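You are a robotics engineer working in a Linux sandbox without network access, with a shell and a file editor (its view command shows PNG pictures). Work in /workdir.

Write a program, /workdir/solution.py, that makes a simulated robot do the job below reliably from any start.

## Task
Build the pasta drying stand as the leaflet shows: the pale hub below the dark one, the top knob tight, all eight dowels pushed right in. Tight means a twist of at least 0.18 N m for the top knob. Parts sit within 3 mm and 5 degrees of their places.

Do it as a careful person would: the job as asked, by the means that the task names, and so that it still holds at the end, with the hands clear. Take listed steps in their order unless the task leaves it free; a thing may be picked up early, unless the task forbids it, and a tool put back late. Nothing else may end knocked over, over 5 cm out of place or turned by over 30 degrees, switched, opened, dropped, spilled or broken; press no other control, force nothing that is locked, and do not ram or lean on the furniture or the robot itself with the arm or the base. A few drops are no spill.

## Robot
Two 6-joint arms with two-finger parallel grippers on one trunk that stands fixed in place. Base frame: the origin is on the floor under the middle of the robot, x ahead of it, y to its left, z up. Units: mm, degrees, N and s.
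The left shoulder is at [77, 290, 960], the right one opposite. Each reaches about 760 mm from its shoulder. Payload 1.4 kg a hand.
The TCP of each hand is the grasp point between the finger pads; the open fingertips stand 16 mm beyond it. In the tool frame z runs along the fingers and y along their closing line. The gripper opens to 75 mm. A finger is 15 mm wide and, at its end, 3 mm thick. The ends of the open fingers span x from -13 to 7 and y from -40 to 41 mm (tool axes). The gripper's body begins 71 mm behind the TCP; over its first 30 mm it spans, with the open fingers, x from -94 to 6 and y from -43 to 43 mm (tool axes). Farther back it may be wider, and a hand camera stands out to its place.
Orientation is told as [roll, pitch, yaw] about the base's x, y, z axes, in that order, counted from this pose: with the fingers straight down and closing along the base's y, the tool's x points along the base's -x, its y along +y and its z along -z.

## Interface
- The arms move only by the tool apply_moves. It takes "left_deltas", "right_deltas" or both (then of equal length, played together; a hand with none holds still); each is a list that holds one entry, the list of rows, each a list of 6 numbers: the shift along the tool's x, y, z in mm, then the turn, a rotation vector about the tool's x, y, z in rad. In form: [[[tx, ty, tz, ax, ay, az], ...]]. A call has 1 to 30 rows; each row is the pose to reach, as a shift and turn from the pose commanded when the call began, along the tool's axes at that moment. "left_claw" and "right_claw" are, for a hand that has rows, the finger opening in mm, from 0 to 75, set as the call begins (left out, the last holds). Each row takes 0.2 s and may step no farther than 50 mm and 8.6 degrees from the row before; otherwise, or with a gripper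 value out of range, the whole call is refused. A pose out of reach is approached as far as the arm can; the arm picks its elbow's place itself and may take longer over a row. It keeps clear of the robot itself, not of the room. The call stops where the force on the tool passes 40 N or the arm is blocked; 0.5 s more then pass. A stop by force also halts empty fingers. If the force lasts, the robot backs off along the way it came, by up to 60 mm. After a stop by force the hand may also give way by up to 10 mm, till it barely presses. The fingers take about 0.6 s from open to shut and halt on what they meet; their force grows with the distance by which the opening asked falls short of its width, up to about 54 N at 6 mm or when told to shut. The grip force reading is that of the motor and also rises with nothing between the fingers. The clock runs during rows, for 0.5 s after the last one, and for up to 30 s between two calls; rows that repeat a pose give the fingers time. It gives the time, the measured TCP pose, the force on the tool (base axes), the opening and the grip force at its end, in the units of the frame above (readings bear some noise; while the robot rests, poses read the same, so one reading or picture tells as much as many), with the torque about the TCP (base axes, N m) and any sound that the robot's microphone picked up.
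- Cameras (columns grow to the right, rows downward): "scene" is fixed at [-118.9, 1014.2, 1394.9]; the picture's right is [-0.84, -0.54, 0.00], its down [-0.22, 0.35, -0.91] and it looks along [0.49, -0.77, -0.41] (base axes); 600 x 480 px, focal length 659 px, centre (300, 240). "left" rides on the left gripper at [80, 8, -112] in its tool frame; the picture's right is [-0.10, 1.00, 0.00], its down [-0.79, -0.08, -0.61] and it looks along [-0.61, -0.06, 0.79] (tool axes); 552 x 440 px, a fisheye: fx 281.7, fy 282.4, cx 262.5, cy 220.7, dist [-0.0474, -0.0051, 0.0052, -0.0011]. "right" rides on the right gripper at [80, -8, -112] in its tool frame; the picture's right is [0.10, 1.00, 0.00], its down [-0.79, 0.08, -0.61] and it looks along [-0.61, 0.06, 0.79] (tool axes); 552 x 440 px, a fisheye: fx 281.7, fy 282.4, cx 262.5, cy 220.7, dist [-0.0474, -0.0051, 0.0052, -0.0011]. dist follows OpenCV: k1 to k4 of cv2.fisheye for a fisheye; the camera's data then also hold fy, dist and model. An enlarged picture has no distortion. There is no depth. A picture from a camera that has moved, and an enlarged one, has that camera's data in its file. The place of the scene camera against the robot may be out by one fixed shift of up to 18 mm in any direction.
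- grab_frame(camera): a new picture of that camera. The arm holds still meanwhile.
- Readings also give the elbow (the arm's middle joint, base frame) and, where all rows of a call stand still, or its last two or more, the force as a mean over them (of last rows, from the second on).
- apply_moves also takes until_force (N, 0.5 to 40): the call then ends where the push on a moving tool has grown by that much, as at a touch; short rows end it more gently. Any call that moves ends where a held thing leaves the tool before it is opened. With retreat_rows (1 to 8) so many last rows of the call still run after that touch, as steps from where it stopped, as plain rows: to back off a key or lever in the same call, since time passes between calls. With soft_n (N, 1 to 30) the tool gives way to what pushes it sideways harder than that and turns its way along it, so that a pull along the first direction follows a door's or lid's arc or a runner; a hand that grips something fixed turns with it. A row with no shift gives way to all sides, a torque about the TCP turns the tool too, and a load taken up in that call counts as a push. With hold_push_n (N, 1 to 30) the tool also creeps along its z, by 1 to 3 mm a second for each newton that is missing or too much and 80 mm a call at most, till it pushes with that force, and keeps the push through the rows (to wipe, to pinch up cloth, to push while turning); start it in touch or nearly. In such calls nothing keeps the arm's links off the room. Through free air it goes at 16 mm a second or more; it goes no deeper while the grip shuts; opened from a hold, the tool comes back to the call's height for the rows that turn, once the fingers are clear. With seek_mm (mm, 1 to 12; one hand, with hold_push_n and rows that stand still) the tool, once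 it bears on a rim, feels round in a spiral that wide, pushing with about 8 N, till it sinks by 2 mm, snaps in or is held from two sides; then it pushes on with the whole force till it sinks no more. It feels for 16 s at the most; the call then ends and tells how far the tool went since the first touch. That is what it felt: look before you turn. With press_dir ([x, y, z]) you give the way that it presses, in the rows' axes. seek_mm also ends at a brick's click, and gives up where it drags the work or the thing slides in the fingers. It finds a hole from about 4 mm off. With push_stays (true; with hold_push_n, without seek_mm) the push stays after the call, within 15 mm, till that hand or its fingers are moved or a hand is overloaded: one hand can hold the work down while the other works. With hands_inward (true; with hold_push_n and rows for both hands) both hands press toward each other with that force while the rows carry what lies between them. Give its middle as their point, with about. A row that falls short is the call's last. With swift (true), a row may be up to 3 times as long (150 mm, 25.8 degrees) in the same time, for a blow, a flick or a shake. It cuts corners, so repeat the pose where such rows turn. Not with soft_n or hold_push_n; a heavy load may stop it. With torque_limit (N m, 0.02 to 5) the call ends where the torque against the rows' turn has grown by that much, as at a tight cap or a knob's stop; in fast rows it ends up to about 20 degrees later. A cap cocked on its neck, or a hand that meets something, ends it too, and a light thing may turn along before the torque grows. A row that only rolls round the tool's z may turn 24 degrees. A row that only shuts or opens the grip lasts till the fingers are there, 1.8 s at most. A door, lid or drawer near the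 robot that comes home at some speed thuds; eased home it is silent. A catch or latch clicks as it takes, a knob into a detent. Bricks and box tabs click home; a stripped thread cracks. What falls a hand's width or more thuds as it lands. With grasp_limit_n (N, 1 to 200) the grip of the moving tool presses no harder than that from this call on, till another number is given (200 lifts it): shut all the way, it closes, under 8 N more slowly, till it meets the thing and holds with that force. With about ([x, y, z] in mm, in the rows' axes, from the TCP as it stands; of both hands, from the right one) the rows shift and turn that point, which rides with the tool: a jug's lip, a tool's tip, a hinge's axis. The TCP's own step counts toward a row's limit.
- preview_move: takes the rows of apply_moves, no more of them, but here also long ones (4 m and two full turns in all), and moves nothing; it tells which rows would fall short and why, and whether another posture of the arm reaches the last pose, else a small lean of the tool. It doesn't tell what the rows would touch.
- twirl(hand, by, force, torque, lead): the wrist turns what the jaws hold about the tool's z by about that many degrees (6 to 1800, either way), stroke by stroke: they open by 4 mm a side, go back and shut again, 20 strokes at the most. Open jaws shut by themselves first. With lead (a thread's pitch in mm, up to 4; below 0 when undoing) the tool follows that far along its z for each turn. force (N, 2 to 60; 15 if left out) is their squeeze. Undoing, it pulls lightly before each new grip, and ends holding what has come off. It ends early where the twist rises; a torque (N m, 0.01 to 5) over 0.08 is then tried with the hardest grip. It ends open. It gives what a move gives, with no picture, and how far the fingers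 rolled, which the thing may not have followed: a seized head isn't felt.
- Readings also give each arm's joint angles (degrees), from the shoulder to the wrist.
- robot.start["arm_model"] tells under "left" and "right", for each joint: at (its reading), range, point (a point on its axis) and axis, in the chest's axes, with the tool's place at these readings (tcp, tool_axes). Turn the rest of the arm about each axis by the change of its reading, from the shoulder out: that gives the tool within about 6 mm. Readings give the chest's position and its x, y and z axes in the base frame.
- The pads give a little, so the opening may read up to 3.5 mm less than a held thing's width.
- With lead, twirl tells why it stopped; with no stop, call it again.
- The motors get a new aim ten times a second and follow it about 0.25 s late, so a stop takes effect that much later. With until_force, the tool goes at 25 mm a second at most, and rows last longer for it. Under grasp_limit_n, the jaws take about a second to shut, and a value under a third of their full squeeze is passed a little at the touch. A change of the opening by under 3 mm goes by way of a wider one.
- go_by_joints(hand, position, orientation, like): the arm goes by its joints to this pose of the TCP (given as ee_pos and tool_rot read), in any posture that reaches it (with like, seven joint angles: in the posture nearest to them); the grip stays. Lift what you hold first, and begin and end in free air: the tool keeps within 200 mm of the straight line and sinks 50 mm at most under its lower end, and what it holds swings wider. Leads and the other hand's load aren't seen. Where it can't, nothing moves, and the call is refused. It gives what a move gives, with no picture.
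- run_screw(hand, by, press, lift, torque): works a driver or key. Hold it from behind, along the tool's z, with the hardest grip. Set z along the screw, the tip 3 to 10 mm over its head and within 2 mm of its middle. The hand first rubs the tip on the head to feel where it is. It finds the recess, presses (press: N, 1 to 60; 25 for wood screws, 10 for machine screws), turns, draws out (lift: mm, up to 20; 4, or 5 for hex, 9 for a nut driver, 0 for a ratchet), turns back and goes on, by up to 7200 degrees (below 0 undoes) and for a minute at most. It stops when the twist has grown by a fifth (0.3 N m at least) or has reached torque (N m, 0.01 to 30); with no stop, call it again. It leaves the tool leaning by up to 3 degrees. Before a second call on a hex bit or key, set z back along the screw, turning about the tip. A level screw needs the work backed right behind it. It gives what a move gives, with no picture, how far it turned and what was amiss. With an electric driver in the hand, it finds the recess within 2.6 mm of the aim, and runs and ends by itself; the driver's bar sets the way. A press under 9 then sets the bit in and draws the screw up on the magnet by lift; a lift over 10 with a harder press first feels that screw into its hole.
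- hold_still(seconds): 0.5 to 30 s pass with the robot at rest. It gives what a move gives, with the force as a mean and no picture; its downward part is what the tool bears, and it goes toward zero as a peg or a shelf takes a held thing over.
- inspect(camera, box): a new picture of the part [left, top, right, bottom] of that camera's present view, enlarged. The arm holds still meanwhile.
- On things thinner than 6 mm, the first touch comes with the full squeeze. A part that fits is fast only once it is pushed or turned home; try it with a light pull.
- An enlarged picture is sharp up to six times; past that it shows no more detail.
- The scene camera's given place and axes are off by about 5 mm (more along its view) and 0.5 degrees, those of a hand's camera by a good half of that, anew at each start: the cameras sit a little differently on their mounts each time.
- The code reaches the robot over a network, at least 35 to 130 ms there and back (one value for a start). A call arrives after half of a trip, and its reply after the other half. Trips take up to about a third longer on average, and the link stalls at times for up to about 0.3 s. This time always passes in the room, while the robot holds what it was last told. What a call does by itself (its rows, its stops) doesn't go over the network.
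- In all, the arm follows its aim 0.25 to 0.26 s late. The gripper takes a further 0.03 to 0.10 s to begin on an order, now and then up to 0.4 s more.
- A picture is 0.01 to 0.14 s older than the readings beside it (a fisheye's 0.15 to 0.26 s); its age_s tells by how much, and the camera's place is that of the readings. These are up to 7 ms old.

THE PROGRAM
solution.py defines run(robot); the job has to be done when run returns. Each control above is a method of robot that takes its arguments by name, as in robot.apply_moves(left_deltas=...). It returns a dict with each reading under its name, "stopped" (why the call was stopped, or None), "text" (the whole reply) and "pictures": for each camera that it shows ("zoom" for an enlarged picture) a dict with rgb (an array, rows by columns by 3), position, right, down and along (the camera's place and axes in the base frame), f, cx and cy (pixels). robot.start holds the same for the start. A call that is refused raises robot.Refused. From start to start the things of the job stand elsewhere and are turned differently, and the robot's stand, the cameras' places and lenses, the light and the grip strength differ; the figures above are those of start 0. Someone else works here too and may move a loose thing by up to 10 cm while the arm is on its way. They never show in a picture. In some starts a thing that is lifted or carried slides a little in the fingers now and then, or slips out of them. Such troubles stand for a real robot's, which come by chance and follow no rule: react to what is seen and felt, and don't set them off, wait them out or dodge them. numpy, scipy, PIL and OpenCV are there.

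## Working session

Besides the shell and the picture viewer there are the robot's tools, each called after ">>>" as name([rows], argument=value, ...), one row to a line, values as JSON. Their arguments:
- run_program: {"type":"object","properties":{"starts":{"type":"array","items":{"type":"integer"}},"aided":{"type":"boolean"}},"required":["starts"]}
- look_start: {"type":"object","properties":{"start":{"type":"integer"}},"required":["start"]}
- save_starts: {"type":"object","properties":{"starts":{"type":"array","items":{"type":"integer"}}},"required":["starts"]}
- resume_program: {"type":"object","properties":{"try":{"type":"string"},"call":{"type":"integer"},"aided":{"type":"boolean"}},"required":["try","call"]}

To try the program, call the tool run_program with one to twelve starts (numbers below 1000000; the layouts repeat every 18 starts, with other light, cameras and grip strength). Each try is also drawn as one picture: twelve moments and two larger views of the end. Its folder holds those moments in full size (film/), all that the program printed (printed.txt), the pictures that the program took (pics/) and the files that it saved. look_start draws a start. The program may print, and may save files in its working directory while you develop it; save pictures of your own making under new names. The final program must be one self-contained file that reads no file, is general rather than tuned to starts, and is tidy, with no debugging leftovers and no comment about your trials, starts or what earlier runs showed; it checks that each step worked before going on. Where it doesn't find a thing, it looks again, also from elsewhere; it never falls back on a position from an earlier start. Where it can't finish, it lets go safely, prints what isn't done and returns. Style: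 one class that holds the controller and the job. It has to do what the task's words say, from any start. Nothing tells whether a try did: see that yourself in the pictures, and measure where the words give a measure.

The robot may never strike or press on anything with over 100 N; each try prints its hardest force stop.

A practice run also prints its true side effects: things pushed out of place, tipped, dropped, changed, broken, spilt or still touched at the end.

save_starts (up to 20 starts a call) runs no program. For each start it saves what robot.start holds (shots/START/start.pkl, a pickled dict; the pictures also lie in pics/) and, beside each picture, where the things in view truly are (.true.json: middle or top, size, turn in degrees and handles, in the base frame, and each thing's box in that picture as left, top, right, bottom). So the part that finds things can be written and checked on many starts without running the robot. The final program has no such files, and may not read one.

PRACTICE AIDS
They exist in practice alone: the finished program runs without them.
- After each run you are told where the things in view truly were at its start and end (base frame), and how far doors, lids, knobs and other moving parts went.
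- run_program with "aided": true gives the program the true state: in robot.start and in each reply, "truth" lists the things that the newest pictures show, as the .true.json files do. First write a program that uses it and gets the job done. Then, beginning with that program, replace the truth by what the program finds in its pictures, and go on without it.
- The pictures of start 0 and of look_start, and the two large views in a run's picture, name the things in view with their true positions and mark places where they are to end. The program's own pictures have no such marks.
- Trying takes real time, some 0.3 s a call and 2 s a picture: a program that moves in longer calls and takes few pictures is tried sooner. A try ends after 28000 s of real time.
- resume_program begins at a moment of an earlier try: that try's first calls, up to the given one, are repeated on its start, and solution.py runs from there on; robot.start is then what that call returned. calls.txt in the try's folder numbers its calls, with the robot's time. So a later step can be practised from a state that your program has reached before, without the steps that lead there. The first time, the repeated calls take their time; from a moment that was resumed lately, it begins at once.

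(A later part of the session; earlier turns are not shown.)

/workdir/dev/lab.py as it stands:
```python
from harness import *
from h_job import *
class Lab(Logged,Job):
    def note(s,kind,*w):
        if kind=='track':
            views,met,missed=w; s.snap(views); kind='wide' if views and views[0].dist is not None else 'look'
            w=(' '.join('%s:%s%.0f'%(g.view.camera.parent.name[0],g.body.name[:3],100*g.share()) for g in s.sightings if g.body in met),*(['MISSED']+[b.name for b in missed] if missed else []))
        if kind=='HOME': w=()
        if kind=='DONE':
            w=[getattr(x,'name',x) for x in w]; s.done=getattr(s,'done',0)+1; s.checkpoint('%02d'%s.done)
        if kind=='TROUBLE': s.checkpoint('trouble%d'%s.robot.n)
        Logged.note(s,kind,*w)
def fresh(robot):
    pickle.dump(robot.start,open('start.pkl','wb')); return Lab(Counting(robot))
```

```bash
cd /workdir; ls; wc -l src/*.py; cat solution.py; ls dev; ls runs | tail -20
```

```text
dev
old
pics
runs
shots
solution.py
src
start0
v
   172 src/a_space.py
   214 src/b_shapes.py
   432 src/c_vision.py
   268 src/d_sense.py
   220 src/e_move.py
   238 src/f_plan.py
   343 src/g_fit.py
   303 src/h_job.py
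  2190 total
import sys; sys.path.insert(0,'/workdir/dev')
from lab import *
def run(robot):
    s=fresh(robot); t=time.process_time()
    s.persist(s.first_look)
    s.note('RESULT',compare(s.things,start_no()),'lacking',[n for n in LYING if s.lacking(n)],'cpu %.0f'%(time.process_time()-t))
G.pkl
__pycache__
a3.py
blind.py
err12.pkl
err8.pkl
exp1.py
exp2.py
exp3.py
exp4.py
geo.py
geofit.py
harness.py
kin.py
kin0.py
lab.py
lay.py
lg.sh
smoke.py
t1.py
t10.py
t11.py
t12.py
t13.py
t14.py
t15.py
t16.py
t17.py
t18.py
t19.py
t2.py
t20.py
t21.py
t22.py
t23.py
t3.py
t4.py
t5.py
t6.py
t7.py
util.py
vis.py
013_start3
013_start8
014_start3
015_start3
016_start3
017_start3
018_start3
019_start3
020_start3
021_start3
022_start3
023_start3
024_start3
025_start3
026_start3
027_start3
028_start3
029_start3
030_start3
031_start3
```

```bash
cd /workdir; cat src/a_space.py src/b_shapes.py
```

```text
"""Builds the pasta drying stand of the leaflet with two arms and their hand cameras.

Units are mm, degrees and N. Poses are 4 x 4 matrices; most helpers also take stacks of them.
"""
import itertools

import cv2
import numpy as np
from scipy.linalg import block_diag
from scipy.sparse.csgraph import dijkstra
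from scipy.spatial import ConvexHull
from scipy.spatial.distance import cdist
from scipy.spatial.transform import Rotation

TABLE = 740.0
EYE = np.eye(4)


# ---------------------------------------------------------------- poses

def pose(rotation, position):
    m = np.zeros(np.broadcast_shapes(np.shape(rotation)[:-2], np.shape(position)[:-1]) + (4, 4))
    m[..., :3, :3], m[..., :3, 3], m[..., 3, 3] = rotation, position, 1.0
    return m


def shift(x=0.0, y=0.0, z=0.0):
    return pose(EYE[:3, :3], np.stack(np.broadcast_arrays(x, y, z), -1))


def rot(axis, degrees):
    c, s = np.cos(np.radians(degrees)), np.sin(np.radians(degrees))
    i, j = ((1, 2), (2, 0), (0, 1))["xyz".index(axis)]
    m = np.tile(EYE, np.shape(c) + (1, 1))
    m[..., i, i], m[..., j, j], m[..., i, j], m[..., j, i] = c, c, -s, s
    return m


def inv(m):
    back = m[..., :3, :3].swapaxes(-1, -2)
    return pose(back, -(back @ m[..., :3, 3:])[..., 0])


def carry(m, points):
    return np.asarray(points, float) @ m[..., :3, :3].swapaxes(-1, -2) + (
        m[..., None, :3, 3] if np.ndim(points) > 1 else m[..., :3, 3])


def twist(m):
    """A pose as a shift and a rotation vector (rad)."""
    turns = Rotation.from_matrix(m[..., :3, :3].reshape(-1, 3, 3)).as_rotvec()
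    return np.concatenate([m[..., :3, 3], turns.reshape(m.shape[:-2] + (3,))], -1)


def untwist(v):
    turns = Rotation.from_rotvec(v[..., 3:].reshape(-1, 3)).as_matrix()
    return pose(turns.reshape(v.shape[:-1] + (3, 3)), v[..., :3])


def adjoint(m):
    r, (x, y, z) = m[:3, :3], m[:3, 3]
    a = np.zeros((6, 6))
    a[:3, :3], a[3:, 3:], a[:3, 3:] = r, r, np.array([[0, -z, y], [z, 0, -x], [-y, x, 0]]) @ r
    return a


def between(a, b, shares):
    """Poses on the straight way from a to b."""
    return a @ untwist(np.asarray(shares, float)[..., None] * twist(inv(a) @ b))


def apart(a, b):
    """The distance and the angle between two poses."""
    step = twist(inv(a) @ b)
    return np.linalg.norm(step[..., :3], axis=-1), np.degrees(np.linalg.norm(step[..., 3:], axis=-1))


def angle(a, b):
    return np.degrees(np.arccos(np.clip(dot(unit(a), unit(b)), -1, 1)))


def unit(v):
    v = np.asarray(v, float)
    return v / np.maximum(np.linalg.norm(v, axis=-1, keepdims=True), 1e-12)


def dot(a, b):
    return (a * b).sum(-1)


def grid(*axes):
    """All combinations of the given values, as one flat array for each axis."""
    return [a.ravel() for a in np.meshgrid(*axes, indexing="ij")]


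def spread(mm, degrees):
    """Standard deviations of a pose along and about its own axes."""
    return np.r_[np.broadcast_to(mm, 3), np.radians(np.broadcast_to(degrees, 3))]


# ---------------------------------------------------------------- arm kinematics

SIDE = {"left": -1.0, "right": 1.0}
DOWN = pose(np.diag([-1.0, 1.0, -1.0]), [0, 0, 0])
FLANGE = pose([[0, 0, 1], [0, 1, 0], [-1, 0, 0]], [166.3, 0, -44])
JOINT_LOW = np.array([-100.0, -60.0, 16.0, -88.0, 8.0, -118.0])
JOINT_HIGH = np.array([100.0, 118.0, 165.0, 88.0, 172.0, 118.0])


def pointing(yaw, tilt, roll=0.0):
    """A tool rolled about its fingers, then tilted from straight down toward the heading `yaw`."""
    return rot("z", yaw) @ rot("y", -np.asarray(tilt)) @ rot("z", roll) @ DOWN


def links(hand, q):
    """The frames of the six joints and of the tool."""
    s, q = SIDE[hand], np.moveaxis(q, -1, 0)
    steps = (shift(60, -300 * s, 960) @ rot("z", s * q[0]), shift(20) @ rot("y", q[1]),
             shift(z=264) @ rot("y", q[2] - 90), shift(245, 0, 60) @ rot("y", q[3]),
             shift(74) @ rot("z", -s * (q[4] - 90)), rot("x", s * q[5]), FLANGE)
    return list(itertools.accumulate(steps, np.matmul))


def forward(hand, q):
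    return links(hand, q)[-1]


def inverse(hand, tool):
    """The joint angles for a tool pose, NaN where it is out of reach."""
    s, flange = SIDE[hand], tool @ inv(FLANGE)
    x, y, z = np.moveaxis(flange[..., :3, 3] - [60, -300 * s, 960], -1, 0)
    heading = np.degrees(np.arctan2(y, x))
    r = rot("z", -heading) @ flange
    pitch, yaw = np.arctan2(-r[..., 2, 0], r[..., 0, 0]), np.arcsin(np.clip(r[..., 1, 0], -1, 1))
    roll = np.arctan2(-r[..., 1, 2], r[..., 1, 1])
    u, v = np.hypot(x, y) - 20 - 74 * np.cos(pitch), z + 74 * np.sin(pitch)
    upper, fore, span = 264.0, np.hypot(245, 60), np.hypot(u, v)
    span = np.where((span > 30) & (span < upper + fore - 0.01), span, np.nan)
    shoulder = np.arctan2(u, v) - np.arccos((upper ** 2 + span ** 2 - fore ** 2) / (2 * upper * span))
    elbow = np.pi + np.arctan2(60, 245) - np.arccos((upper ** 2 + fore ** 2 - span ** 2) / (2 * upper * fore))
    return np.degrees(np.stack([s * np.radians(heading), shoulder, elbow, pitch - shoulder - elbow + np.pi / 2,
                                np.pi / 2 - s * yaw, s * roll], -1))


def leeway(q):
    """How many degrees the joints are from their nearest limit."""
    return np.nan_to_num(np.minimum(q - JOINT_LOW, JOINT_HIGH - q), nan=-99.0).min(-1)


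def joint_axes(hand, frames):
    s = SIDE[hand]
    return np.stack([sign * f[..., :3, i] for f, i, sign in zip(frames, (2, 1, 1, 1, 2, 0), (s, 1, 1, 1, -s, s))], -2)


def joint_slopes(hand, q):
    """How the tool moves, in its own axes, for a degree of each joint."""
    frames = links(hand, q)
    axes, tool = joint_axes(hand, frames), frames[-1]
    arms = tool[:3, 3] - np.array([f[:3, 3] for f in frames[:6]])
    return np.radians(np.c_[np.cross(axes, arms) @ tool[:3, :3], axes @ tool[:3, :3]].T)


def joint_loads(hand, q):
    """The torque (N m) that the arm's weight puts on each joint."""
    frames = links(hand, q)
    axes, loads = joint_axes(hand, frames), np.zeros(np.shape(q))
    masses = ([0, 0, 132], 1.3), ([122, 0, 55], 1.0), ([55, 0, 40], 0.45), ([5, 0, 0], 0.4), ([70, 0, 0], 0.7)
    for link, (centre, mass) in enumerate(masses, 1):
        for j in range(link + 1):
            arm = carry(frames[link], centre) - frames[j][..., :3, 3]
            loads[..., j] += dot(np.cross(arm, [0, 0, -9.81e-3 * mass]), axes[..., j, :])
    return loads
from a_space import *


# ---------------------------------------------------------------- colours

TABLE_RGB = np.array([78.6, 95.0, 111.0])
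# Hue (degrees, in the plane of log red/green and log blue/green) and the saturation from which a colour counts.
COLOURS = {"wood": (-58, 0.13), "dark": (-42, 0.10), "green": (-151, 0.2), "red": (-6, 0.4), "blue": (140, 0.36),
           "white": (0, -1), "steel": (0, -1), "hand": (0, -1), "table": (140, 0.06)}
HUES = np.array(list(COLOURS.values()), np.float32)
INDEX = {name: i for i, name in enumerate(COLOURS)}


def likeness(rgb, colour):
    """How well pixels match a colour (its INDEX), from 0 to 1."""
    green = rgb[..., 1] + 3
    a, b = np.log((rgb[..., 0] + 3) / green), np.log((rgb[..., 2] + 3) / green)
    hue, least = np.radians(HUES[colour, 0]), HUES[colour, 1]
    along, across = a * np.cos(hue) + b * np.sin(hue), b * np.cos(hue) - a * np.sin(hue)
    off = np.square(across / (0.08 + 0.35 * np.abs(along)))
    tinted = np.clip((along - least) / 0.1, 0, 1) * np.exp(-np.minimum(off * off, 30))
    bright = np.clip((green - 70) / 40, 0, 1)
    shade = np.where(colour == INDEX["hand"], 1 - bright, bright)
    return np.where(least > 0, tinted, np.exp(-np.minimum(np.square((a * a + b * b) / 0.15 ** 2), 30)) * shade)


# ---------------------------------------------------------------- shapes

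def polygon(radius, sides, phase=0.0):
    a = np.radians(phase + 360.0 / sides * np.arange(sides))
    return radius * np.c_[np.cos(a), np.sin(a)]


def rectangle(width, height):
    return np.array([[1, 1], [-1, 1], [-1, -1], [1, -1]]) * [width / 2, height / 2]


class Shape:
    """A part as points along its rounded edges (for the cameras), convex solids and a filling of balls."""
    CORNER, RIM, FLANK = range(3)

    def __init__(self, colour, step=2.0):
        self.colour, self.step = colour, step
        self.rows, self.solids, self.corners, self.balls = np.zeros((0, 15)), [], [], np.zeros((0, 4))

    def paint(self, colour):
        self.colour = colour
        return self

    def fill(self, radius, x=0.0, y=0.0, z=0.0):
        centres = np.transpose(grid(x, y, z))
        self.balls = np.vstack([self.balls, np.c_[centres, np.full(len(centres), radius)]])
        return self

    def add(self, at, centre, tangent, n1, n2, radius, kind):
        vectors = [np.broadcast_to(v, centre.shape) @ at[:3, :3].T for v in (tangent, n1, n2)]
        extra = np.tile([radius, kind, INDEX[self.colour]], (len(centre), 1))
        self.rows = np.vstack([self.rows, np.hstack([carry(at, centre), *vectors, extra])])

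    def line(self, at, a, b, n1, n2, radius, kind):
        a, b, n1, n2 = (np.asarray(v, float) for v in (a, b, n1, n2))
        length = np.linalg.norm(b - a)
        along = np.linspace(1.2 / length, 1 - 1.2 / length, max(int(length / self.step), 4))[:, None]
        inset = radius * (n1 + n2) / (1 + n1 @ n2) if kind == self.CORNER else 0
        self.add(at, a + along * (b - a) - inset, unit(b - a), n1, n2, radius, kind)

    def hull(self, points, inset=0.0):
        planes = np.unique(ConvexHull(points).equations.round(4), axis=0)
        self.solids.append(np.c_[planes[:, :3], -planes[:, 3] - inset])
        self.corners.append(np.asarray(points, float))
        return self

    def solid(self, outline, z0, z1, at=EYE, inset=0.0):
        return self.hull(carry(at, np.vstack([np.c_[outline, np.full(len(outline), z)] for z in (z0, z1)])), inset)

    def prism(self, outline, z0, z1, bevel=0.5, at=EYE, convex=True):
        outline = np.asarray(outline, float)
        d = unit(np.roll(outline, -1, 0) - outline)
        for i, (a, b) in enumerate(zip(outline, np.roll(outline, -1, 0))):
            n, before = [d[i, 1], -d[i, 0], 0], [d[i - 1, 1], -d[i - 1, 0], 0]
            self.line(at, [*a, z0], [*b, z0], n, [0, 0, -1], bevel, self.CORNER)
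            self.line(at, [*a, z1], [*b, z1], n, [0, 0, 1], bevel, self.CORNER)
            self.line(at, [*a, z0], [*a, z1], n, before, bevel, self.CORNER)
        return self.solid(outline, z0, z1, at, 0.3 * bevel) if convex else self

    def circle(self, radius):
        ring = polygon(1.0, max(int(6.3 * radius / self.step), 28))
        return np.c_[ring, np.zeros(len(ring))], np.c_[-ring[:, 1], ring[:, 0], np.zeros(len(ring))]

    def cylinder(self, radius, z0, z1, bevels=(0.4, 0.4)):
        out, tangent = self.circle(radius)
        for z, up, bevel in ((z0, -1, bevels[0]), (z1, 1, bevels[1])):
            self.add(EYE, out * (radius - bevel) + [0, 0, z - up * bevel], tangent, out, [0, 0, up], bevel, self.CORNER)
        ends = [0, 0, z0 + bevels[0]], [0, 0, z1 - bevels[1]]
        for a, b in (ends, ends[::-1]):
            self.line(EYE, a, b, [0, 0, 0], [0, 0, 0], radius, self.FLANK)
        return self.solid(polygon(radius, 12), z0 + bevels[0] / 3, z1 - bevels[1] / 3)

    def round_hole(self, radius, at):
        out, tangent = self.circle(radius)
        self.add(at, out * radius, tangent, [0, 0, 1], -out, 0.0, self.RIM)
        return self

    def square_hole(self, width, at):
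        corners = np.c_[rectangle(width, width), np.zeros(4)]
        for a, b in zip(corners, np.roll(corners, -1, 0)):
            self.line(at, a, b, [0, 0, 1], -unit(a + b), 0.0, self.RIM)
        return self

    def bore(self, width, height):
        return self.square_hole(width, shift(z=height / 2)).square_hole(width, rot("x", 180) @ shift(z=height / 2))

    def outline(self, eye):
        """The edge points that face an eye: places, tangents, the way out of the material, colours and kinds.

        The kind is 0 on the outline, 1 on a crease between two faces in sight and 2 on a hole's rim."""
        centre, tangent, n1, n2 = (self.rows[:, i:i + 3] for i in (0, 3, 6, 9))
        radius, kind = self.rows[:, 12], self.rows[:, 13]
        ray = eye - centre
        across = ray - dot(ray, tangent)[:, None] * tangent
        side = unit(np.cross(tangent, ray))
        a, b = dot(unit(ray), n1), dot(unit(ray), n2)
        corner, rim, flank = (kind == k for k in (self.CORNER, self.RIM, self.FLANK))
        side *= np.where(dot(side, np.where(rim[:, None], n2, n1 + n2)) < 0, -1, 1)[:, None]
        crease = corner & (a > 0) & (b > 0)
        near = (radius / np.maximum(np.linalg.norm(across, axis=1), radius + 1e-6))[:, None]
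        out = np.where(crease[:, None], unit(n1 + n2), side * np.sqrt(1 - near ** 2) + unit(across) * near)
        keep = flank | rim & (a > 0.15) | corner & (np.maximum(a, b) > 0) & ~(
            crease & ((radius > 1.6) | (np.minimum(a, b) < 0.08)))
        points = centre + radius[:, None] * out
        return points[keep], tangent[keep], side[keep], self.rows[keep, 14].astype(int), (crease + 2 * rim)[keep]

    def hides(self, points, eye, margin=-0.1):
        """Which of the points lie behind the solids, grown by a margin, as seen from an eye."""
        hidden = np.zeros(len(points), bool)
        for planes in self.solids:
            start = points @ planes[:, :3].T - planes[:, 3] - margin
            end = planes[:, :3] @ eye - planes[:, 3] - margin
            if (end < 0).all() or ((end > 0) & (start.min(0) > 0)).any():
                continue
            cut = start / np.where(np.abs(start - end) < 1e-9, 1e-9, start - end)
            enter = np.where(start > 0, np.where(end > 0, 2.0, cut), 0.0).max(1)
            leave = np.where((start <= 0) & (end > 0), cut, 1.0).min(1)
            hidden |= enter < leave
        return hidden

    def distance(self, points):
        """A lower bound for the points' distance from the solids."""
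        return np.min([(points @ planes[:, :3].T - planes[:, 3]).max(-1) for planes in self.solids], 0)


def bar(notch_up):
    at = rot("x", 90 if notch_up else -90)
    shape = Shape("wood").prism([[-130, -15], [130, -15], [130, 15], [22.35, 15], [22.35, 0], [-22.35, 0],
                                 [-22.35, 15], [-130, 15]], -22, 22, 0.5, at, convex=False)
    for x, y, width, height in ((0, -7.5, 260, 15), (76.2, 0, 107.6, 30), (-76.2, 0, 107.6, 30)):
        shape.solid(rectangle(width, height) + [x, y], -22, 22, at)
    return shape.square_hole(18.65, shift(z=0 if notch_up else 15)).fill(15, np.linspace(-118, 118, 13), (-10, 10))


def hub(colour, phase):
    shape = Shape(colour, 1.5).prism(polygon(28 / np.cos(np.pi / 8), 8, 22.5), -14, 14, 0.4).bore(14.5, 28)
    for k in range(4):
        shape.round_hole(5.32, rot("z", phase + 90 * k) @ shift(28) @ rot("y", 90))
    return shape.fill(14, (-12, 12), (-12, 12))


def finger(side):
    """Sections of a finger: place along the tool, back edge, inner and outer face."""
    sections = ((16, -2.95, 0, 3.45), (-11.23, -29.2, 1.17, 8.16), (-40, -54, 3.05, 20.1), (-55, -94, 3, 25),
                (-66, -94, 3, 25))
    rings = [np.array([[6.4, side * inner, z], [6.4, side * outer, z], [back, side * outer, z], [back, side * inner, z]])
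             for z, back, inner, outer in sections]
    shape = Shape("hand", 1.5)
    for k, (a, b) in enumerate(zip(rings, rings[1:])):
        shape.hull(np.vstack([a, b]))
        normals = [unit(np.cross(b[j] - a[j], a[(j + 1) % 4] - a[j])) * side for j in range(4)]
        for j in (0, 1, 3) if k < 2 else ():
            shape.line(EYE, a[j], b[j], normals[j], normals[j - 1], 0.3, Shape.CORNER)
        if k == 0:
            shape.line(EYE, a[0] - [0, side * 0.7, 0], a[1] + [0, side * 0.7, 0], normals[0], [0, 0, 1], 0.3,
                       Shape.CORNER)
    for radius, x, y, z in ((2, (-1, 4.5), 1.8, 14), (2.7, (-11, -4, 3.7), 3, 4), (3.6, (-25, -12, 3), 4.6, -11),
                            (6, (-35, -17, 0), 8, -25), (9, (-45, -24, -3), 11.5, -40),
                            (11, (-83, -57, -31, -5), 14, -59)):
        shape.fill(radius, x, side * y, z)
    return shape


SHAPES = {
    "foot": bar(True).round_hole(4.3, shift(105, 0, 15)),
    "cross": bar(False),
    "post": Shape("wood").prism(rectangle(18, 18), -28.5, 0, 0.8).prism(rectangle(26, 26), 0, 160, 1.7)
    .prism(rectangle(14, 14), 160, 265).paint("steel").cylinder(2.8, 265, 279.5)
    .fill(9, z=-19.5).fill(13, z=np.linspace(13, 147, 8)).fill(7, z=np.linspace(170, 272, 9)),
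    "rod": Shape("wood").cylinder(4, -70, 30).paint("blue").cylinder(8, 30, 70, (1.5, 4))
    .fill(4, z=np.linspace(-66, 26, 9)).fill(8, z=(38, 50, 62)),
    "block": Shape("wood").prism(rectangle(50, 50), -15, 15).round_hole(4.75, shift(z=15)),
    "pale": hub("wood", 45),
    "dark": hub("dark", 0),
    "spacer": Shape("green", 1.5).cylinder(15.78, -20, 20).bore(14.5, 40).fill(15.8, z=(-4, 4)),
    "disc": Shape("white", 1.5).cylinder(23.9, -5, 5, (0.8, 0.8)).bore(14.9, 10).fill(5, (-14, 0, 14), (-14, 0, 14)),
    "knob": Shape("red", 1.5).cylinder(11.8, 0, 17, (0.5, 0.1)).cylinder(16.9, 17, 31, (0.3, 5)).fill(15.5, z=15.5),
    "dowel": Shape("wood").cylinder(5, -80, 80, (1.4, 1.4)).fill(5, z=np.linspace(-75, 75, 13)),
    "rails": Shape("dark").solid(rectangle(16, 44) + [9, 0], 42, 58).solid(rectangle(16, 44) + [9, 0], -58, -42),
    "trunk": Shape("hand").solid(rectangle(400, 880), 0, 862, shift(-40)).solid(polygon(68, 10), 0, 1020, shift(60, 300))
    .solid(polygon(68, 10), 0, 1020, shift(60, -300)),
    "finger+": finger(1),
    "finger-": finger(-1),
    "palm": Shape("hand").solid(rectangle(95, 94), -85, -63, shift(-42)).solid(polygon(29, 10), -195, -80, shift(-44))
    .solid(rectangle(30, 30), -135, -108, shift(88))
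    .fill(12, (-78, -44, -6), (-36, 0, 36), -76).fill(31, -44, 0, (-105, -140, -175))
    .fill(19, 83, 0, -120).fill(12, (0, 25, 50), 0, -130),
}
```

```bash
cd /workdir; cat src/c_vision.py
```

```text
from b_shapes import *


# ---------------------------------------------------------------- what is known of the scene

SEARCH_ORDER = ["knob", "spacer", "disc", "dark", "post", "foot", "cross", "pale", "block", "rod", "dowel", "finger+",
                "finger-"]


class Body:
    """A frame that rides on its parent."""

    def __init__(self, name, local=EYE, parent=None):
        self.name, self.shape, self.local, self.parent, self.slot = name, SHAPES.get(name), local, parent, None

    @property
    def world(self):
        return self.local if self.parent is None else self.parent.world @ self.local

    def chain(self):
        return [self] + (self.parent.chain() if self.parent else [])

    def slopes(self):
        return np.eye(6)

    def nudge(self, step):
        self.local = self.local @ untwist(step)


class Arm(Body):
    """The frame of a tool: where the motors say it is, put right by what the cameras have taught."""
    # Joint offsets, give under load, passing play, place of the arm's foot, place of the tool.
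    DOUBT = np.r_[0.5, 0.6, 0.5, 2.4, 1.8, 3.5, 0.1, 0.1, 0.15, 0.4, 0.4, 0.4, [0.13] * 6, spread(2.0, 0.15), spread(0.6, 0.25)]
    PLAY = slice(12, 18)

    def __init__(self, hand):
        super().__init__(hand)
        self.errors, self.joints, self.reading, self.command = np.zeros(len(self.DOUBT)), None, EYE, EYE
        self.camera, self.held, self.gains, self.balanced = Body("camera", parent=self), None, np.ones(3), False
        self.fingers = [Body(name, parent=self) for name in ("finger+", "finger-")]
        self.parts = self.fingers + [Body("palm", parent=self)]
        self.root, self.drag = shift(60, -300 * SIDE[hand], 900), np.ones((2, 6))
        self.in_step, self.gripping = False, False
        self.rest = self.outlook(270, 380, 990, 0, 10)

    def outlook(self, x, y, z, yaw, tilt):
        """Joint angles for a place and a heading that are counted toward the arm's own side."""
        side = -SIDE[self.name]
        return inverse(self.name, shift(x, side * y, z) @ pointing(side * yaw, tilt))

    def first_doubt(self):
        """The readings are set up to give the tool's place, though not its turn, in the middle of the workspace."""
        q, mixing = inverse(self.name, self.root @ shift(320) @ DOWN), np.eye(len(self.DOUBT))
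        drift = DOWN[:3, :3] @ joint_slopes(self.name, q)[:3]
        mixing[18:21, :12] = -np.hstack([drift, drift * joint_loads(self.name, q)])
        return mixing * self.DOUBT

    def true_pose(self, q):
        offset, give, play, foot, tool = self.errors.reshape(5, 6)
        fading = np.exp(-np.abs(q - self.joints).max(-1, keepdims=True) / 25)
        bent = forward(self.name, q + offset + give * joint_loads(self.name, q) + play * fading)
        return self.root @ untwist(foot) @ inv(self.root) @ bent @ untwist(tool)

    def joints_for(self, tool):
        """The motors' angles that truly bring the tool to a pose."""
        q = inverse(self.name, tool)
        q = np.where(np.isnan(q), inverse(self.name, tool @ inv(self.local) @ self.reading), q)
        for _ in range(3):
            q = inverse(self.name, tool @ inv(self.true_pose(q)) @ forward(self.name, q))
        return q

    def slopes(self):
        joints = joint_slopes(self.name, self.joints)
        return np.hstack([joints, joints * joint_loads(self.name, self.joints), joints,
                          adjoint(inv(self.local) @ self.root), np.eye(6)])

    def nudge(self, step):
        self.errors = self.errors + step
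        self.local = self.true_pose(self.joints) @ inv(forward(self.name, self.joints)) @ self.reading


class Belief:
    """A Kalman filter over the arms' errors and the poses of cameras and things."""

    def __init__(self):
        self.members, self.cov = [], np.zeros((0, 0))

    def enlist(self, body, doubt):
        body.slot = slice(len(self.cov), len(self.cov) + len(doubt))
        self.members.append(body)
        self.cov = block_diag(self.cov, doubt @ doubt.T if np.ndim(doubt) > 1 else np.diag(np.square(doubt)))
        return body

    def save(self):
        return self.cov.copy(), [(body, dict(vars(body))) for body in self.members]

    def load(self, saved):
        self.cov, self.members = saved[0].copy(), [body for body, _ in saved[1]]
        for body, fields in saved[1]:
            vars(body).update(fields)

    def slopes(self, body, seen_from=None):
        """How a body moves in its own axes, against the room or another body, with each entry of the state."""
        slopes, back = np.zeros((6, len(self.cov))), inv(body.world)
        for frames, sign in ((body.chain(), 1), (seen_from.chain() if seen_from else [], -1)):
            for frame in frames:
                if frame.slot:
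                    slopes[:, frame.slot] += sign * adjoint(back @ frame.world) @ frame.slopes()
        return slopes

    def doubt(self, body, seen_from=None, at=EYE):
        """Standard deviations (mm and degrees) of a frame on a body."""
        slopes = adjoint(inv(at)) @ self.slopes(body, seen_from)
        return np.sqrt(np.abs(np.diag(slopes @ self.cov @ slopes.T))) / spread(1, 1)

    def loosen(self, body, doubt, at=EYE):
        slopes = adjoint(at) * doubt
        self.cov[body.slot, body.slot] += slopes @ slopes.T

    def reset(self, body, parent, local, doubt):
        body.parent, body.local = parent, local
        self.cov[body.slot], self.cov[:, body.slot] = 0.0, 0.0
        self.loosen(body, doubt)

    def hang(self, body, parent):
        """Lets a body ride on another one from now on."""
        change = np.eye(len(self.cov))
        change[body.slot] = self.slopes(body, parent)
        self.cov = change @ self.cov @ change.T
        body.parent, body.local = parent, inv(parent.world) @ body.world if parent else body.world

    def unsettle(self, arm, degrees):
        play = np.arange(len(self.cov))[arm.slot][Arm.PLAY]
        self.cov[play, play] += np.square(degrees)

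    def follow(self, arm, reading, joints):
        """Takes in a new reading of an arm; the farther it went, the less is known of its play."""
        moved = 99.0 if arm.joints is None else np.abs(joints - arm.joints).max()
        fading, play = np.exp(-moved / 25), np.arange(len(self.cov))[arm.slot][Arm.PLAY]
        self.cov[play] *= fading
        self.cov[:, play] *= fading
        self.unsettle(arm, np.hypot(np.sqrt(1 - fading ** 2) * Arm.DOUBT[Arm.PLAY], min(moved / 0.3, 1) * 0.07))
        step = np.zeros(len(arm.errors))
        step[Arm.PLAY] = (fading - 1) * arm.errors[Arm.PLAY]
        arm.reading, arm.joints = reading, joints
        arm.nudge(step)

    def nudge(self, step):
        for body in self.members:
            if step[body.slot].any():
                body.nudge(step[body.slot])

    def tell(self, body, parent, local, doubt):
        """Takes in that a body stands at a pose against another one."""
        slopes = self.slopes(body, parent)
        off = twist(inv(body.world) @ (parent.world if parent else EYE) @ local)
        gain = np.linalg.solve(slopes @ self.cov @ slopes.T + np.diag(np.square(doubt)), slopes @ self.cov).T
        self.nudge(gain @ off)
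        self.cov = self.cov - gain @ slopes @ self.cov

    def align(self, pairs, blockers):
        """Searches each view for its body's patch of colour in turn; each find narrows the search for the next."""
        cov = self.cov
        for view, body in sorted(pairs, key=lambda pair: SEARCH_ORDER.index(pair[1].name)):
            points, _, side, colour, kind = view.edges(body, blockers, 150)
            points, side, colour = points[kind == 0], side[kind == 0], colour[kind == 0]
            if len(points) < 10:
                continue
            middle = points.mean(0)
            to_middle = adjoint(inv(view.camera.world @ shift(*middle)) @ body.world)[:3]
            slopes = view.slopes(middle[None])[0] @ to_middle @ self.slopes(body, view.camera)
            expected = slopes @ cov @ slopes.T
            if found := view.best_shift(points, side, colour, expected):
                gain = cov @ slopes.T @ np.linalg.inv(expected + found[1])
                self.nudge(gain @ found[0])
                cov = cov - gain @ slopes @ cov

    def fit(self, pairs, blockers, reaches):
        """Moves the belief until the edges of the bodies lie on those in their views. Gives the Sightings."""
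        total, sightings, gain = np.zeros(len(self.cov)), [], None
        for reach in reaches:
            sightings = [s for view, body in pairs if (s := Sighting(view, body, blockers, reach)).count > 5]
            if not sightings:
                return []
            slopes = np.vstack([self.slopes(s.body, s.view.camera) for s in sightings])
            prior = slopes @ self.cov @ slopes.T + block_diag(*[s.slack() for s in sightings])
            now = moved = slopes @ total
            for width in (4, 3, 2, 2, 2):
                normal, pull = zip(*(s.equations(m, width) for s, m in zip(sightings, (moved - now).reshape(-1, 6))))
                normal = block_diag(*normal)
                gain = np.linalg.inv(np.eye(len(prior)) + normal @ prior)
                force = gain @ (np.concatenate(pull) + normal @ now)
                moved = prior @ force
            step = self.cov @ slopes.T @ force - total
            self.nudge(step)
            total += step
        cross = self.cov @ slopes.T
        self.cov = self.cov - cross @ gain @ normal @ cross.T
        self.cov = (self.cov + self.cov.T) / 2
        return sightings


class Sighting:
    """How far the edges in one view lie from where a body's edges are expected."""

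    def __init__(self, view, body, blockers, reach):
        self.view, self.body, self.edges = view, body, view.edges(body, blockers)
        points, self.kind, self.count = self.edges[0], self.edges[4], len(self.edges[0])
        if self.count > 5:
            self.offset, self.weight, normal, self.scale = view.measure(self.edges, reach)
            self.slopes = np.c_[normal, np.cross(points, normal)] @ adjoint(inv(view.camera.world) @ body.world)
            self.noise = np.hypot(np.hypot(0.12, 0.35 / self.scale), reach / 8)

    def equations(self, moved, width):
        self.left = self.offset - self.slopes @ moved
        weight = self.weight / (1 + (self.left / (width * self.noise)) ** 2) ** 2 / (12 * self.noise ** 2)
        return (self.slopes.T * weight) @ self.slopes, (self.slopes.T * weight) @ self.offset

    def slack(self):
        """What lens and shape leave open however many edge points are measured."""
        middle = inv(self.body.world) @ self.view.camera.world @ shift(*self.edges[0].mean(0))
        slopes = adjoint(middle) * spread(np.hypot(0.05, 0.15 / np.median(self.scale)), 0.06)
        return slopes @ slopes.T

    def met(self):
        return (np.abs(self.left) < np.hypot(0.35, 0.8 / self.scale)) & (self.weight > 0.1)

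    def share(self, kind=0):
        return self.met()[self.kind == kind].sum() / max((self.kind == kind).sum(), 1)

    def weakest(self):
        """The share of the outline that is met on its least met side."""
        outline = self.kind == 0
        normal, met = self.slopes[outline, :3], self.met()[outline]
        ray = unit(carry(inv(self.body.world) @ self.view.camera.world, [0, 0, 0]))
        normal = unit(normal - dot(normal, ray)[:, None] * ray)
        slack = np.eye(3) * 0.7 + np.outer(ray, ray) * len(normal)
        return np.linalg.eigvals(np.linalg.solve(normal.T @ normal + slack, normal[met].T @ normal[met] + slack)).real.min()


# ---------------------------------------------------------------- pictures

CELL = 3.0
MAP_X, MAP_Y = np.arange(130, 880, CELL), np.arange(-690, 690, CELL)


def camera_pose(picture):
    u, _, v = np.linalg.svd(np.c_[picture["right"], picture["down"], picture["along"]])
    return pose(u @ v, picture["position"])


class View:
    """One picture, taken by the camera that the body `camera` stands for."""

    def __init__(self, picture, camera, gains=np.ones(3)):
        self.camera, self.picture = camera, picture
        self.focal = np.array([picture["f"], picture.get("fy", picture["f"])])
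        self.centre = np.array([picture["cx"], picture["cy"]]) - 0.5
        self.dist = picture.get("dist") if picture.get("model") == "fisheye" else None
        self.levels = [cv2.GaussianBlur((picture["rgb"] * gains).astype(np.float32), (0, 0), 0.7)]
        self.size = np.array(picture["rgb"].shape[1::-1])

    def project(self, points):
        """Pixels of points given in the camera's axes."""
        if self.dist is None:
            return points[:, :2] / np.maximum(points[:, 2:], 1.0) * self.focal + self.centre
        r = np.maximum(np.hypot(points[:, 0], points[:, 1]), 1e-9)
        off_axis = np.arctan2(r, points[:, 2])
        bent = off_axis * np.polyval(np.r_[self.dist[::-1], 1], np.minimum(off_axis, 1.4) ** 2)
        return points[:, :2] * (bent / r)[:, None] * self.focal + self.centre

    def slopes(self, points):
        here = self.project(points)
        return np.stack([self.project(points + 0.01 * e) - here for e in np.eye(3)], -1) / 0.01

    def pixels(self, world_points):
        return self.project(carry(inv(self.camera.world), world_points))

    def contains(self, pixels, border=2.0):
        inside = ((pixels > border) & (pixels < self.size - 1 - border)).all(-1)
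        if self.dist is not None:
            inside &= np.linalg.norm((pixels - self.centre) / self.focal, axis=-1) < 0.98
        return inside

    def level(self, level):
        while len(self.levels) <= level:
            self.levels.append(cv2.pyrDown(self.levels[-1]))
        return self.levels[level]

    def sample(self, pixels, level=0):
        return cv2.remap(self.level(level), (pixels / 2 ** level).astype(np.float32), None, cv2.INTER_LINEAR,
                         borderMode=cv2.BORDER_REPLICATE)

    def from_above(self, height):
        """The picture laid out on the map of the table at a height, and where it has something to show."""
        pixels = self.pixels(np.transpose(grid(MAP_X, MAP_Y, height))).reshape(len(MAP_X), len(MAP_Y), 2)
        return self.sample(pixels), self.contains(pixels)

    def white_balance(self):
        """Gains that give the table its known colour, or None if too little of it shows."""
        rgb, inside = self.from_above(TABLE)
        rgb = rgb[inside & (rgb[..., 2] > 1.1 * rgb[..., 0]) & (rgb[..., 2] > 45)]
        if len(rgb) < 500:
            return None
        return TABLE_RGB / np.median(rgb, 0)

    def edges(self, body, blockers, limit=500):
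        """The body's edge points that the view should show, in the camera's axes."""
        to_camera = inv(self.camera.world) @ body.world
        eye = inv(to_camera)[:3, 3]
        points, tangent, side, colour, kind = body.shape.outline(eye)
        seen = carry(to_camera, points)
        sharp = np.linalg.norm(seen, axis=1) < self.focal[0] * (1.8 if body.name == "dowel" else 2.6)
        keep = np.flatnonzero((seen[:, 2] > 20) & sharp & self.contains(self.project(seen)))
        keep = keep[(np.arange(len(keep)) % (len(keep) // limit + 1) == 0) | (kind[keep] == 2)]
        lifted = points + unit(eye - points) * 0.6 + side * 0.15
        for other in [body] + [b for b in blockers if b is not body]:
            if len(keep):
                m = inv(other.world) @ body.world
                keep = keep[~other.shape.hides(carry(m, lifted[keep]), carry(m, eye))]
        turn = to_camera[:3, :3].T
        return seen[keep], tangent[keep] @ turn, side[keep] @ turn, colour[keep], kind[keep]

    def measure(self, edges, reach):
        """Looks across each edge point for the edge in the picture, within about `reach` mm.

        Gives how far off it lies (mm), its weight, the direction of that offset and the pixels per mm."""
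        points, tangent, side, colour, kind = edges
        here, slopes, crease = self.project(points), self.slopes(points), kind == 1
        along = unit(np.einsum("nij,nj->ni", slopes, tangent))
        across = np.c_[-along[:, 1], along[:, 0]]
        gradient = np.einsum("ni,nij->nj", across, slopes)
        flip = np.where(dot(gradient, side) < 0, -1, 1)[:, None]
        across, gradient = across * flip, gradient * flip
        scale = np.linalg.norm(gradient, axis=1)
        stride = max(np.median(scale) * reach / 9, 0.7)
        level = int(np.clip(np.log2(stride / 0.9), 0, 4))
        steps = np.arange(-14, 15) * stride
        line = here[:, None] + steps[:, None] * across[:, None]
        profile = sum(self.sample(line + along[:, None] * k * 1.5 * 2 ** level, level) for k in (-1, 0, 1)) / 3
        rise = np.linalg.norm(profile[:, 2:] - profile[:, :-2], axis=2)
        contrast = rise / (profile[:, 1:-1].mean(2) + 20)
        before, mid, after = rise[:, 1:-3], rise[:, 2:-2], rise[:, 3:-1]
        peak = (mid >= before) & (mid > after) & self.contains(line[:, 3:-3])
        bend = np.minimum(before + after - 2 * mid, -1e-6)
        offset = (steps[3:-3] + stride * np.clip((before - after) / (2 * bend), -0.5, 0.5)) / scale[:, None]
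        like = likeness(profile, colour[:, None])
        inner = np.maximum(like[:, :-6], like[:, 1:-5])
        inner = np.where(crease[:, None], inner * np.maximum(like[:, 6:], like[:, 5:-1]), inner)
        strength = np.sqrt(np.clip((contrast[:, 2:-2] - 0.03) / 0.2, 0, 1)) * inner * peak
        span = np.maximum(reach, 2.5 / scale)
        best = np.arange(len(points)), (strength * np.exp(-(offset / span[:, None]) ** 2 * 1.5)).argmax(1)
        return offset[best], strength[best] * np.where(crease, 0.5, 1), gradient / scale[:, None], scale

    def on_table(self, body, blockers):
        """The share of a body's outline that has the table behind it."""
        points, _, side, _, kind = self.edges(body, blockers)
        if not (kind == 0).any():
            return 0.0
        outside = self.project((points + side * (2 + points[:, 2:] / 150))[kind == 0])
        return np.mean(likeness(self.sample(outside[:, None]), INDEX["table"]) > 0.2)

    def bare(self, body, blockers):
        """Whether the table shows where a body should be."""
        points, eye = carry(body.world, body.shape.balls[:, :3]), self.camera.world[:3, 3]
        for other in blockers:
            if other is not body and len(points):
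                back = inv(other.world)
                points = points[~other.shape.hides(carry(back, points), carry(back, eye))]
        pixels = self.pixels(points)
        pixels = pixels[self.contains(pixels)]
        return len(pixels) > 0 and np.mean(likeness(self.sample(pixels[:, None]), INDEX["table"]) > 0.3) > 0.6

    def best_shift(self, points, side, colour, expected):
        """The shift in pixels, and its covariance, that lays an outline round its colours; None if none is needed or found."""
        here = self.project(points)
        outward = self.project(points + side) - here
        scale = np.median(np.linalg.norm(outward, axis=1))
        reach = 3.5 * np.sqrt(np.linalg.eigvalsh(expected).max())
        if reach < 3 * scale:
            return None
        level = int(np.clip(np.log2(min(reach / 14, 2.5 * scale)), 0, 4))
        picture, span = self.level(level), min(int(reach / 2 ** level) + 3, 90)
        score = np.zeros((2 * span + 1,) * 2, np.float32)
        for c in np.unique(colour):
            patch = cv2.copyMakeBorder(likeness(picture, c).astype(np.float32), *[span] * 4, cv2.BORDER_REPLICATE)
            for sign in (1, -1):
                at = np.rint(here / 2 ** level - sign * unit(outward) * max(1.5, 2 * scale / 2 ** level))[colour == c]
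                for x, y in np.clip(at.astype(int), 0, np.array(picture.shape[1::-1]) - 1):
                    score += sign / len(points) * patch[y:y + 2 * span + 1, x:x + 2 * span + 1]
        shifts = np.transpose(grid(*[np.arange(-span, span + 1)] * 2))[:, ::-1] * 2.0 ** level
        floor = np.eye(2) * (4 ** level + scale ** 2)
        odds = 25 * score.ravel() - 0.25 * dot(shifts @ np.linalg.inv(expected + floor), shifts)
        if odds.max() < 25 * 0.33:
            return None
        weights = np.exp(odds - odds.max())
        return np.average(shifts, 0, weights), 2 * np.cov(shifts.T, aweights=weights, bias=True) + floor

    def spot(self, shape, colour, rest, heights, yaws, skip, most=3):
        """Places on the table, best first, where a shape in its resting pose would explain a patch of its colour."""
        layers = [self.from_above(TABLE + height) for height in heights]
        patch = np.min([likeness(rgb, INDEX[colour]) * inside for rgb, inside in layers], 0).astype(np.float32)
        patch[skip] = 0
        if patch.sum() < 15:
            return []
        size = int(np.linalg.norm(carry(rest, np.vstack(shape.corners))[:, :2], axis=1).max() / CELL) + 5
        x, y, width, height = cv2.boundingRect((patch > 0.3).astype(np.uint8))
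        patch = patch[y:y + height, x:x + width]
        if not patch.size:
            return []
        scores = []
        for yaw in yaws:
            inside = footprint(shape, rot("z", yaw) @ rest, (2 * size + 1,) * 2, [-size * CELL] * 2)
            ring = cv2.dilate(inside, np.ones((7, 7))) - cv2.dilate(inside, np.ones((3, 3)))
            kernel = inside / inside.sum() - ring / ring.sum()
            scores.append(cv2.filter2D(patch, -1, kernel, borderType=cv2.BORDER_CONSTANT))
        best, turn, found = np.max(scores, 0), np.argmax(scores, 0), []
        while len(found) < most and best.max() > 0.45:
            i, j = np.unravel_index(best.argmax(), best.shape)
            found.append(shift(MAP_X[i + y], MAP_Y[j + x], TABLE) @ rot("z", yaws[turn[i, j]]) @ rest)
            taken = footprint(shape, found[-1], best.shape, [MAP_X[y], MAP_Y[x]])
            best[cv2.dilate(taken, np.ones((9, 9))) > 0] = 0
        return found


def footprint(shape, at, size=(len(MAP_X), len(MAP_Y)), origin=(MAP_X[0], MAP_Y[0])):
    """The cells of a map that a shape covers."""
    cells = np.zeros(size, np.float32)
    for corners in shape.corners:
        outline = (carry(at, corners)[:, :2] - origin)[:, ::-1] / CELL
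        cv2.fillConvexPoly(cells, cv2.convexHull(np.rint(outline * 16).astype(np.int32)), 1.0, shift=4)
    return cells
```

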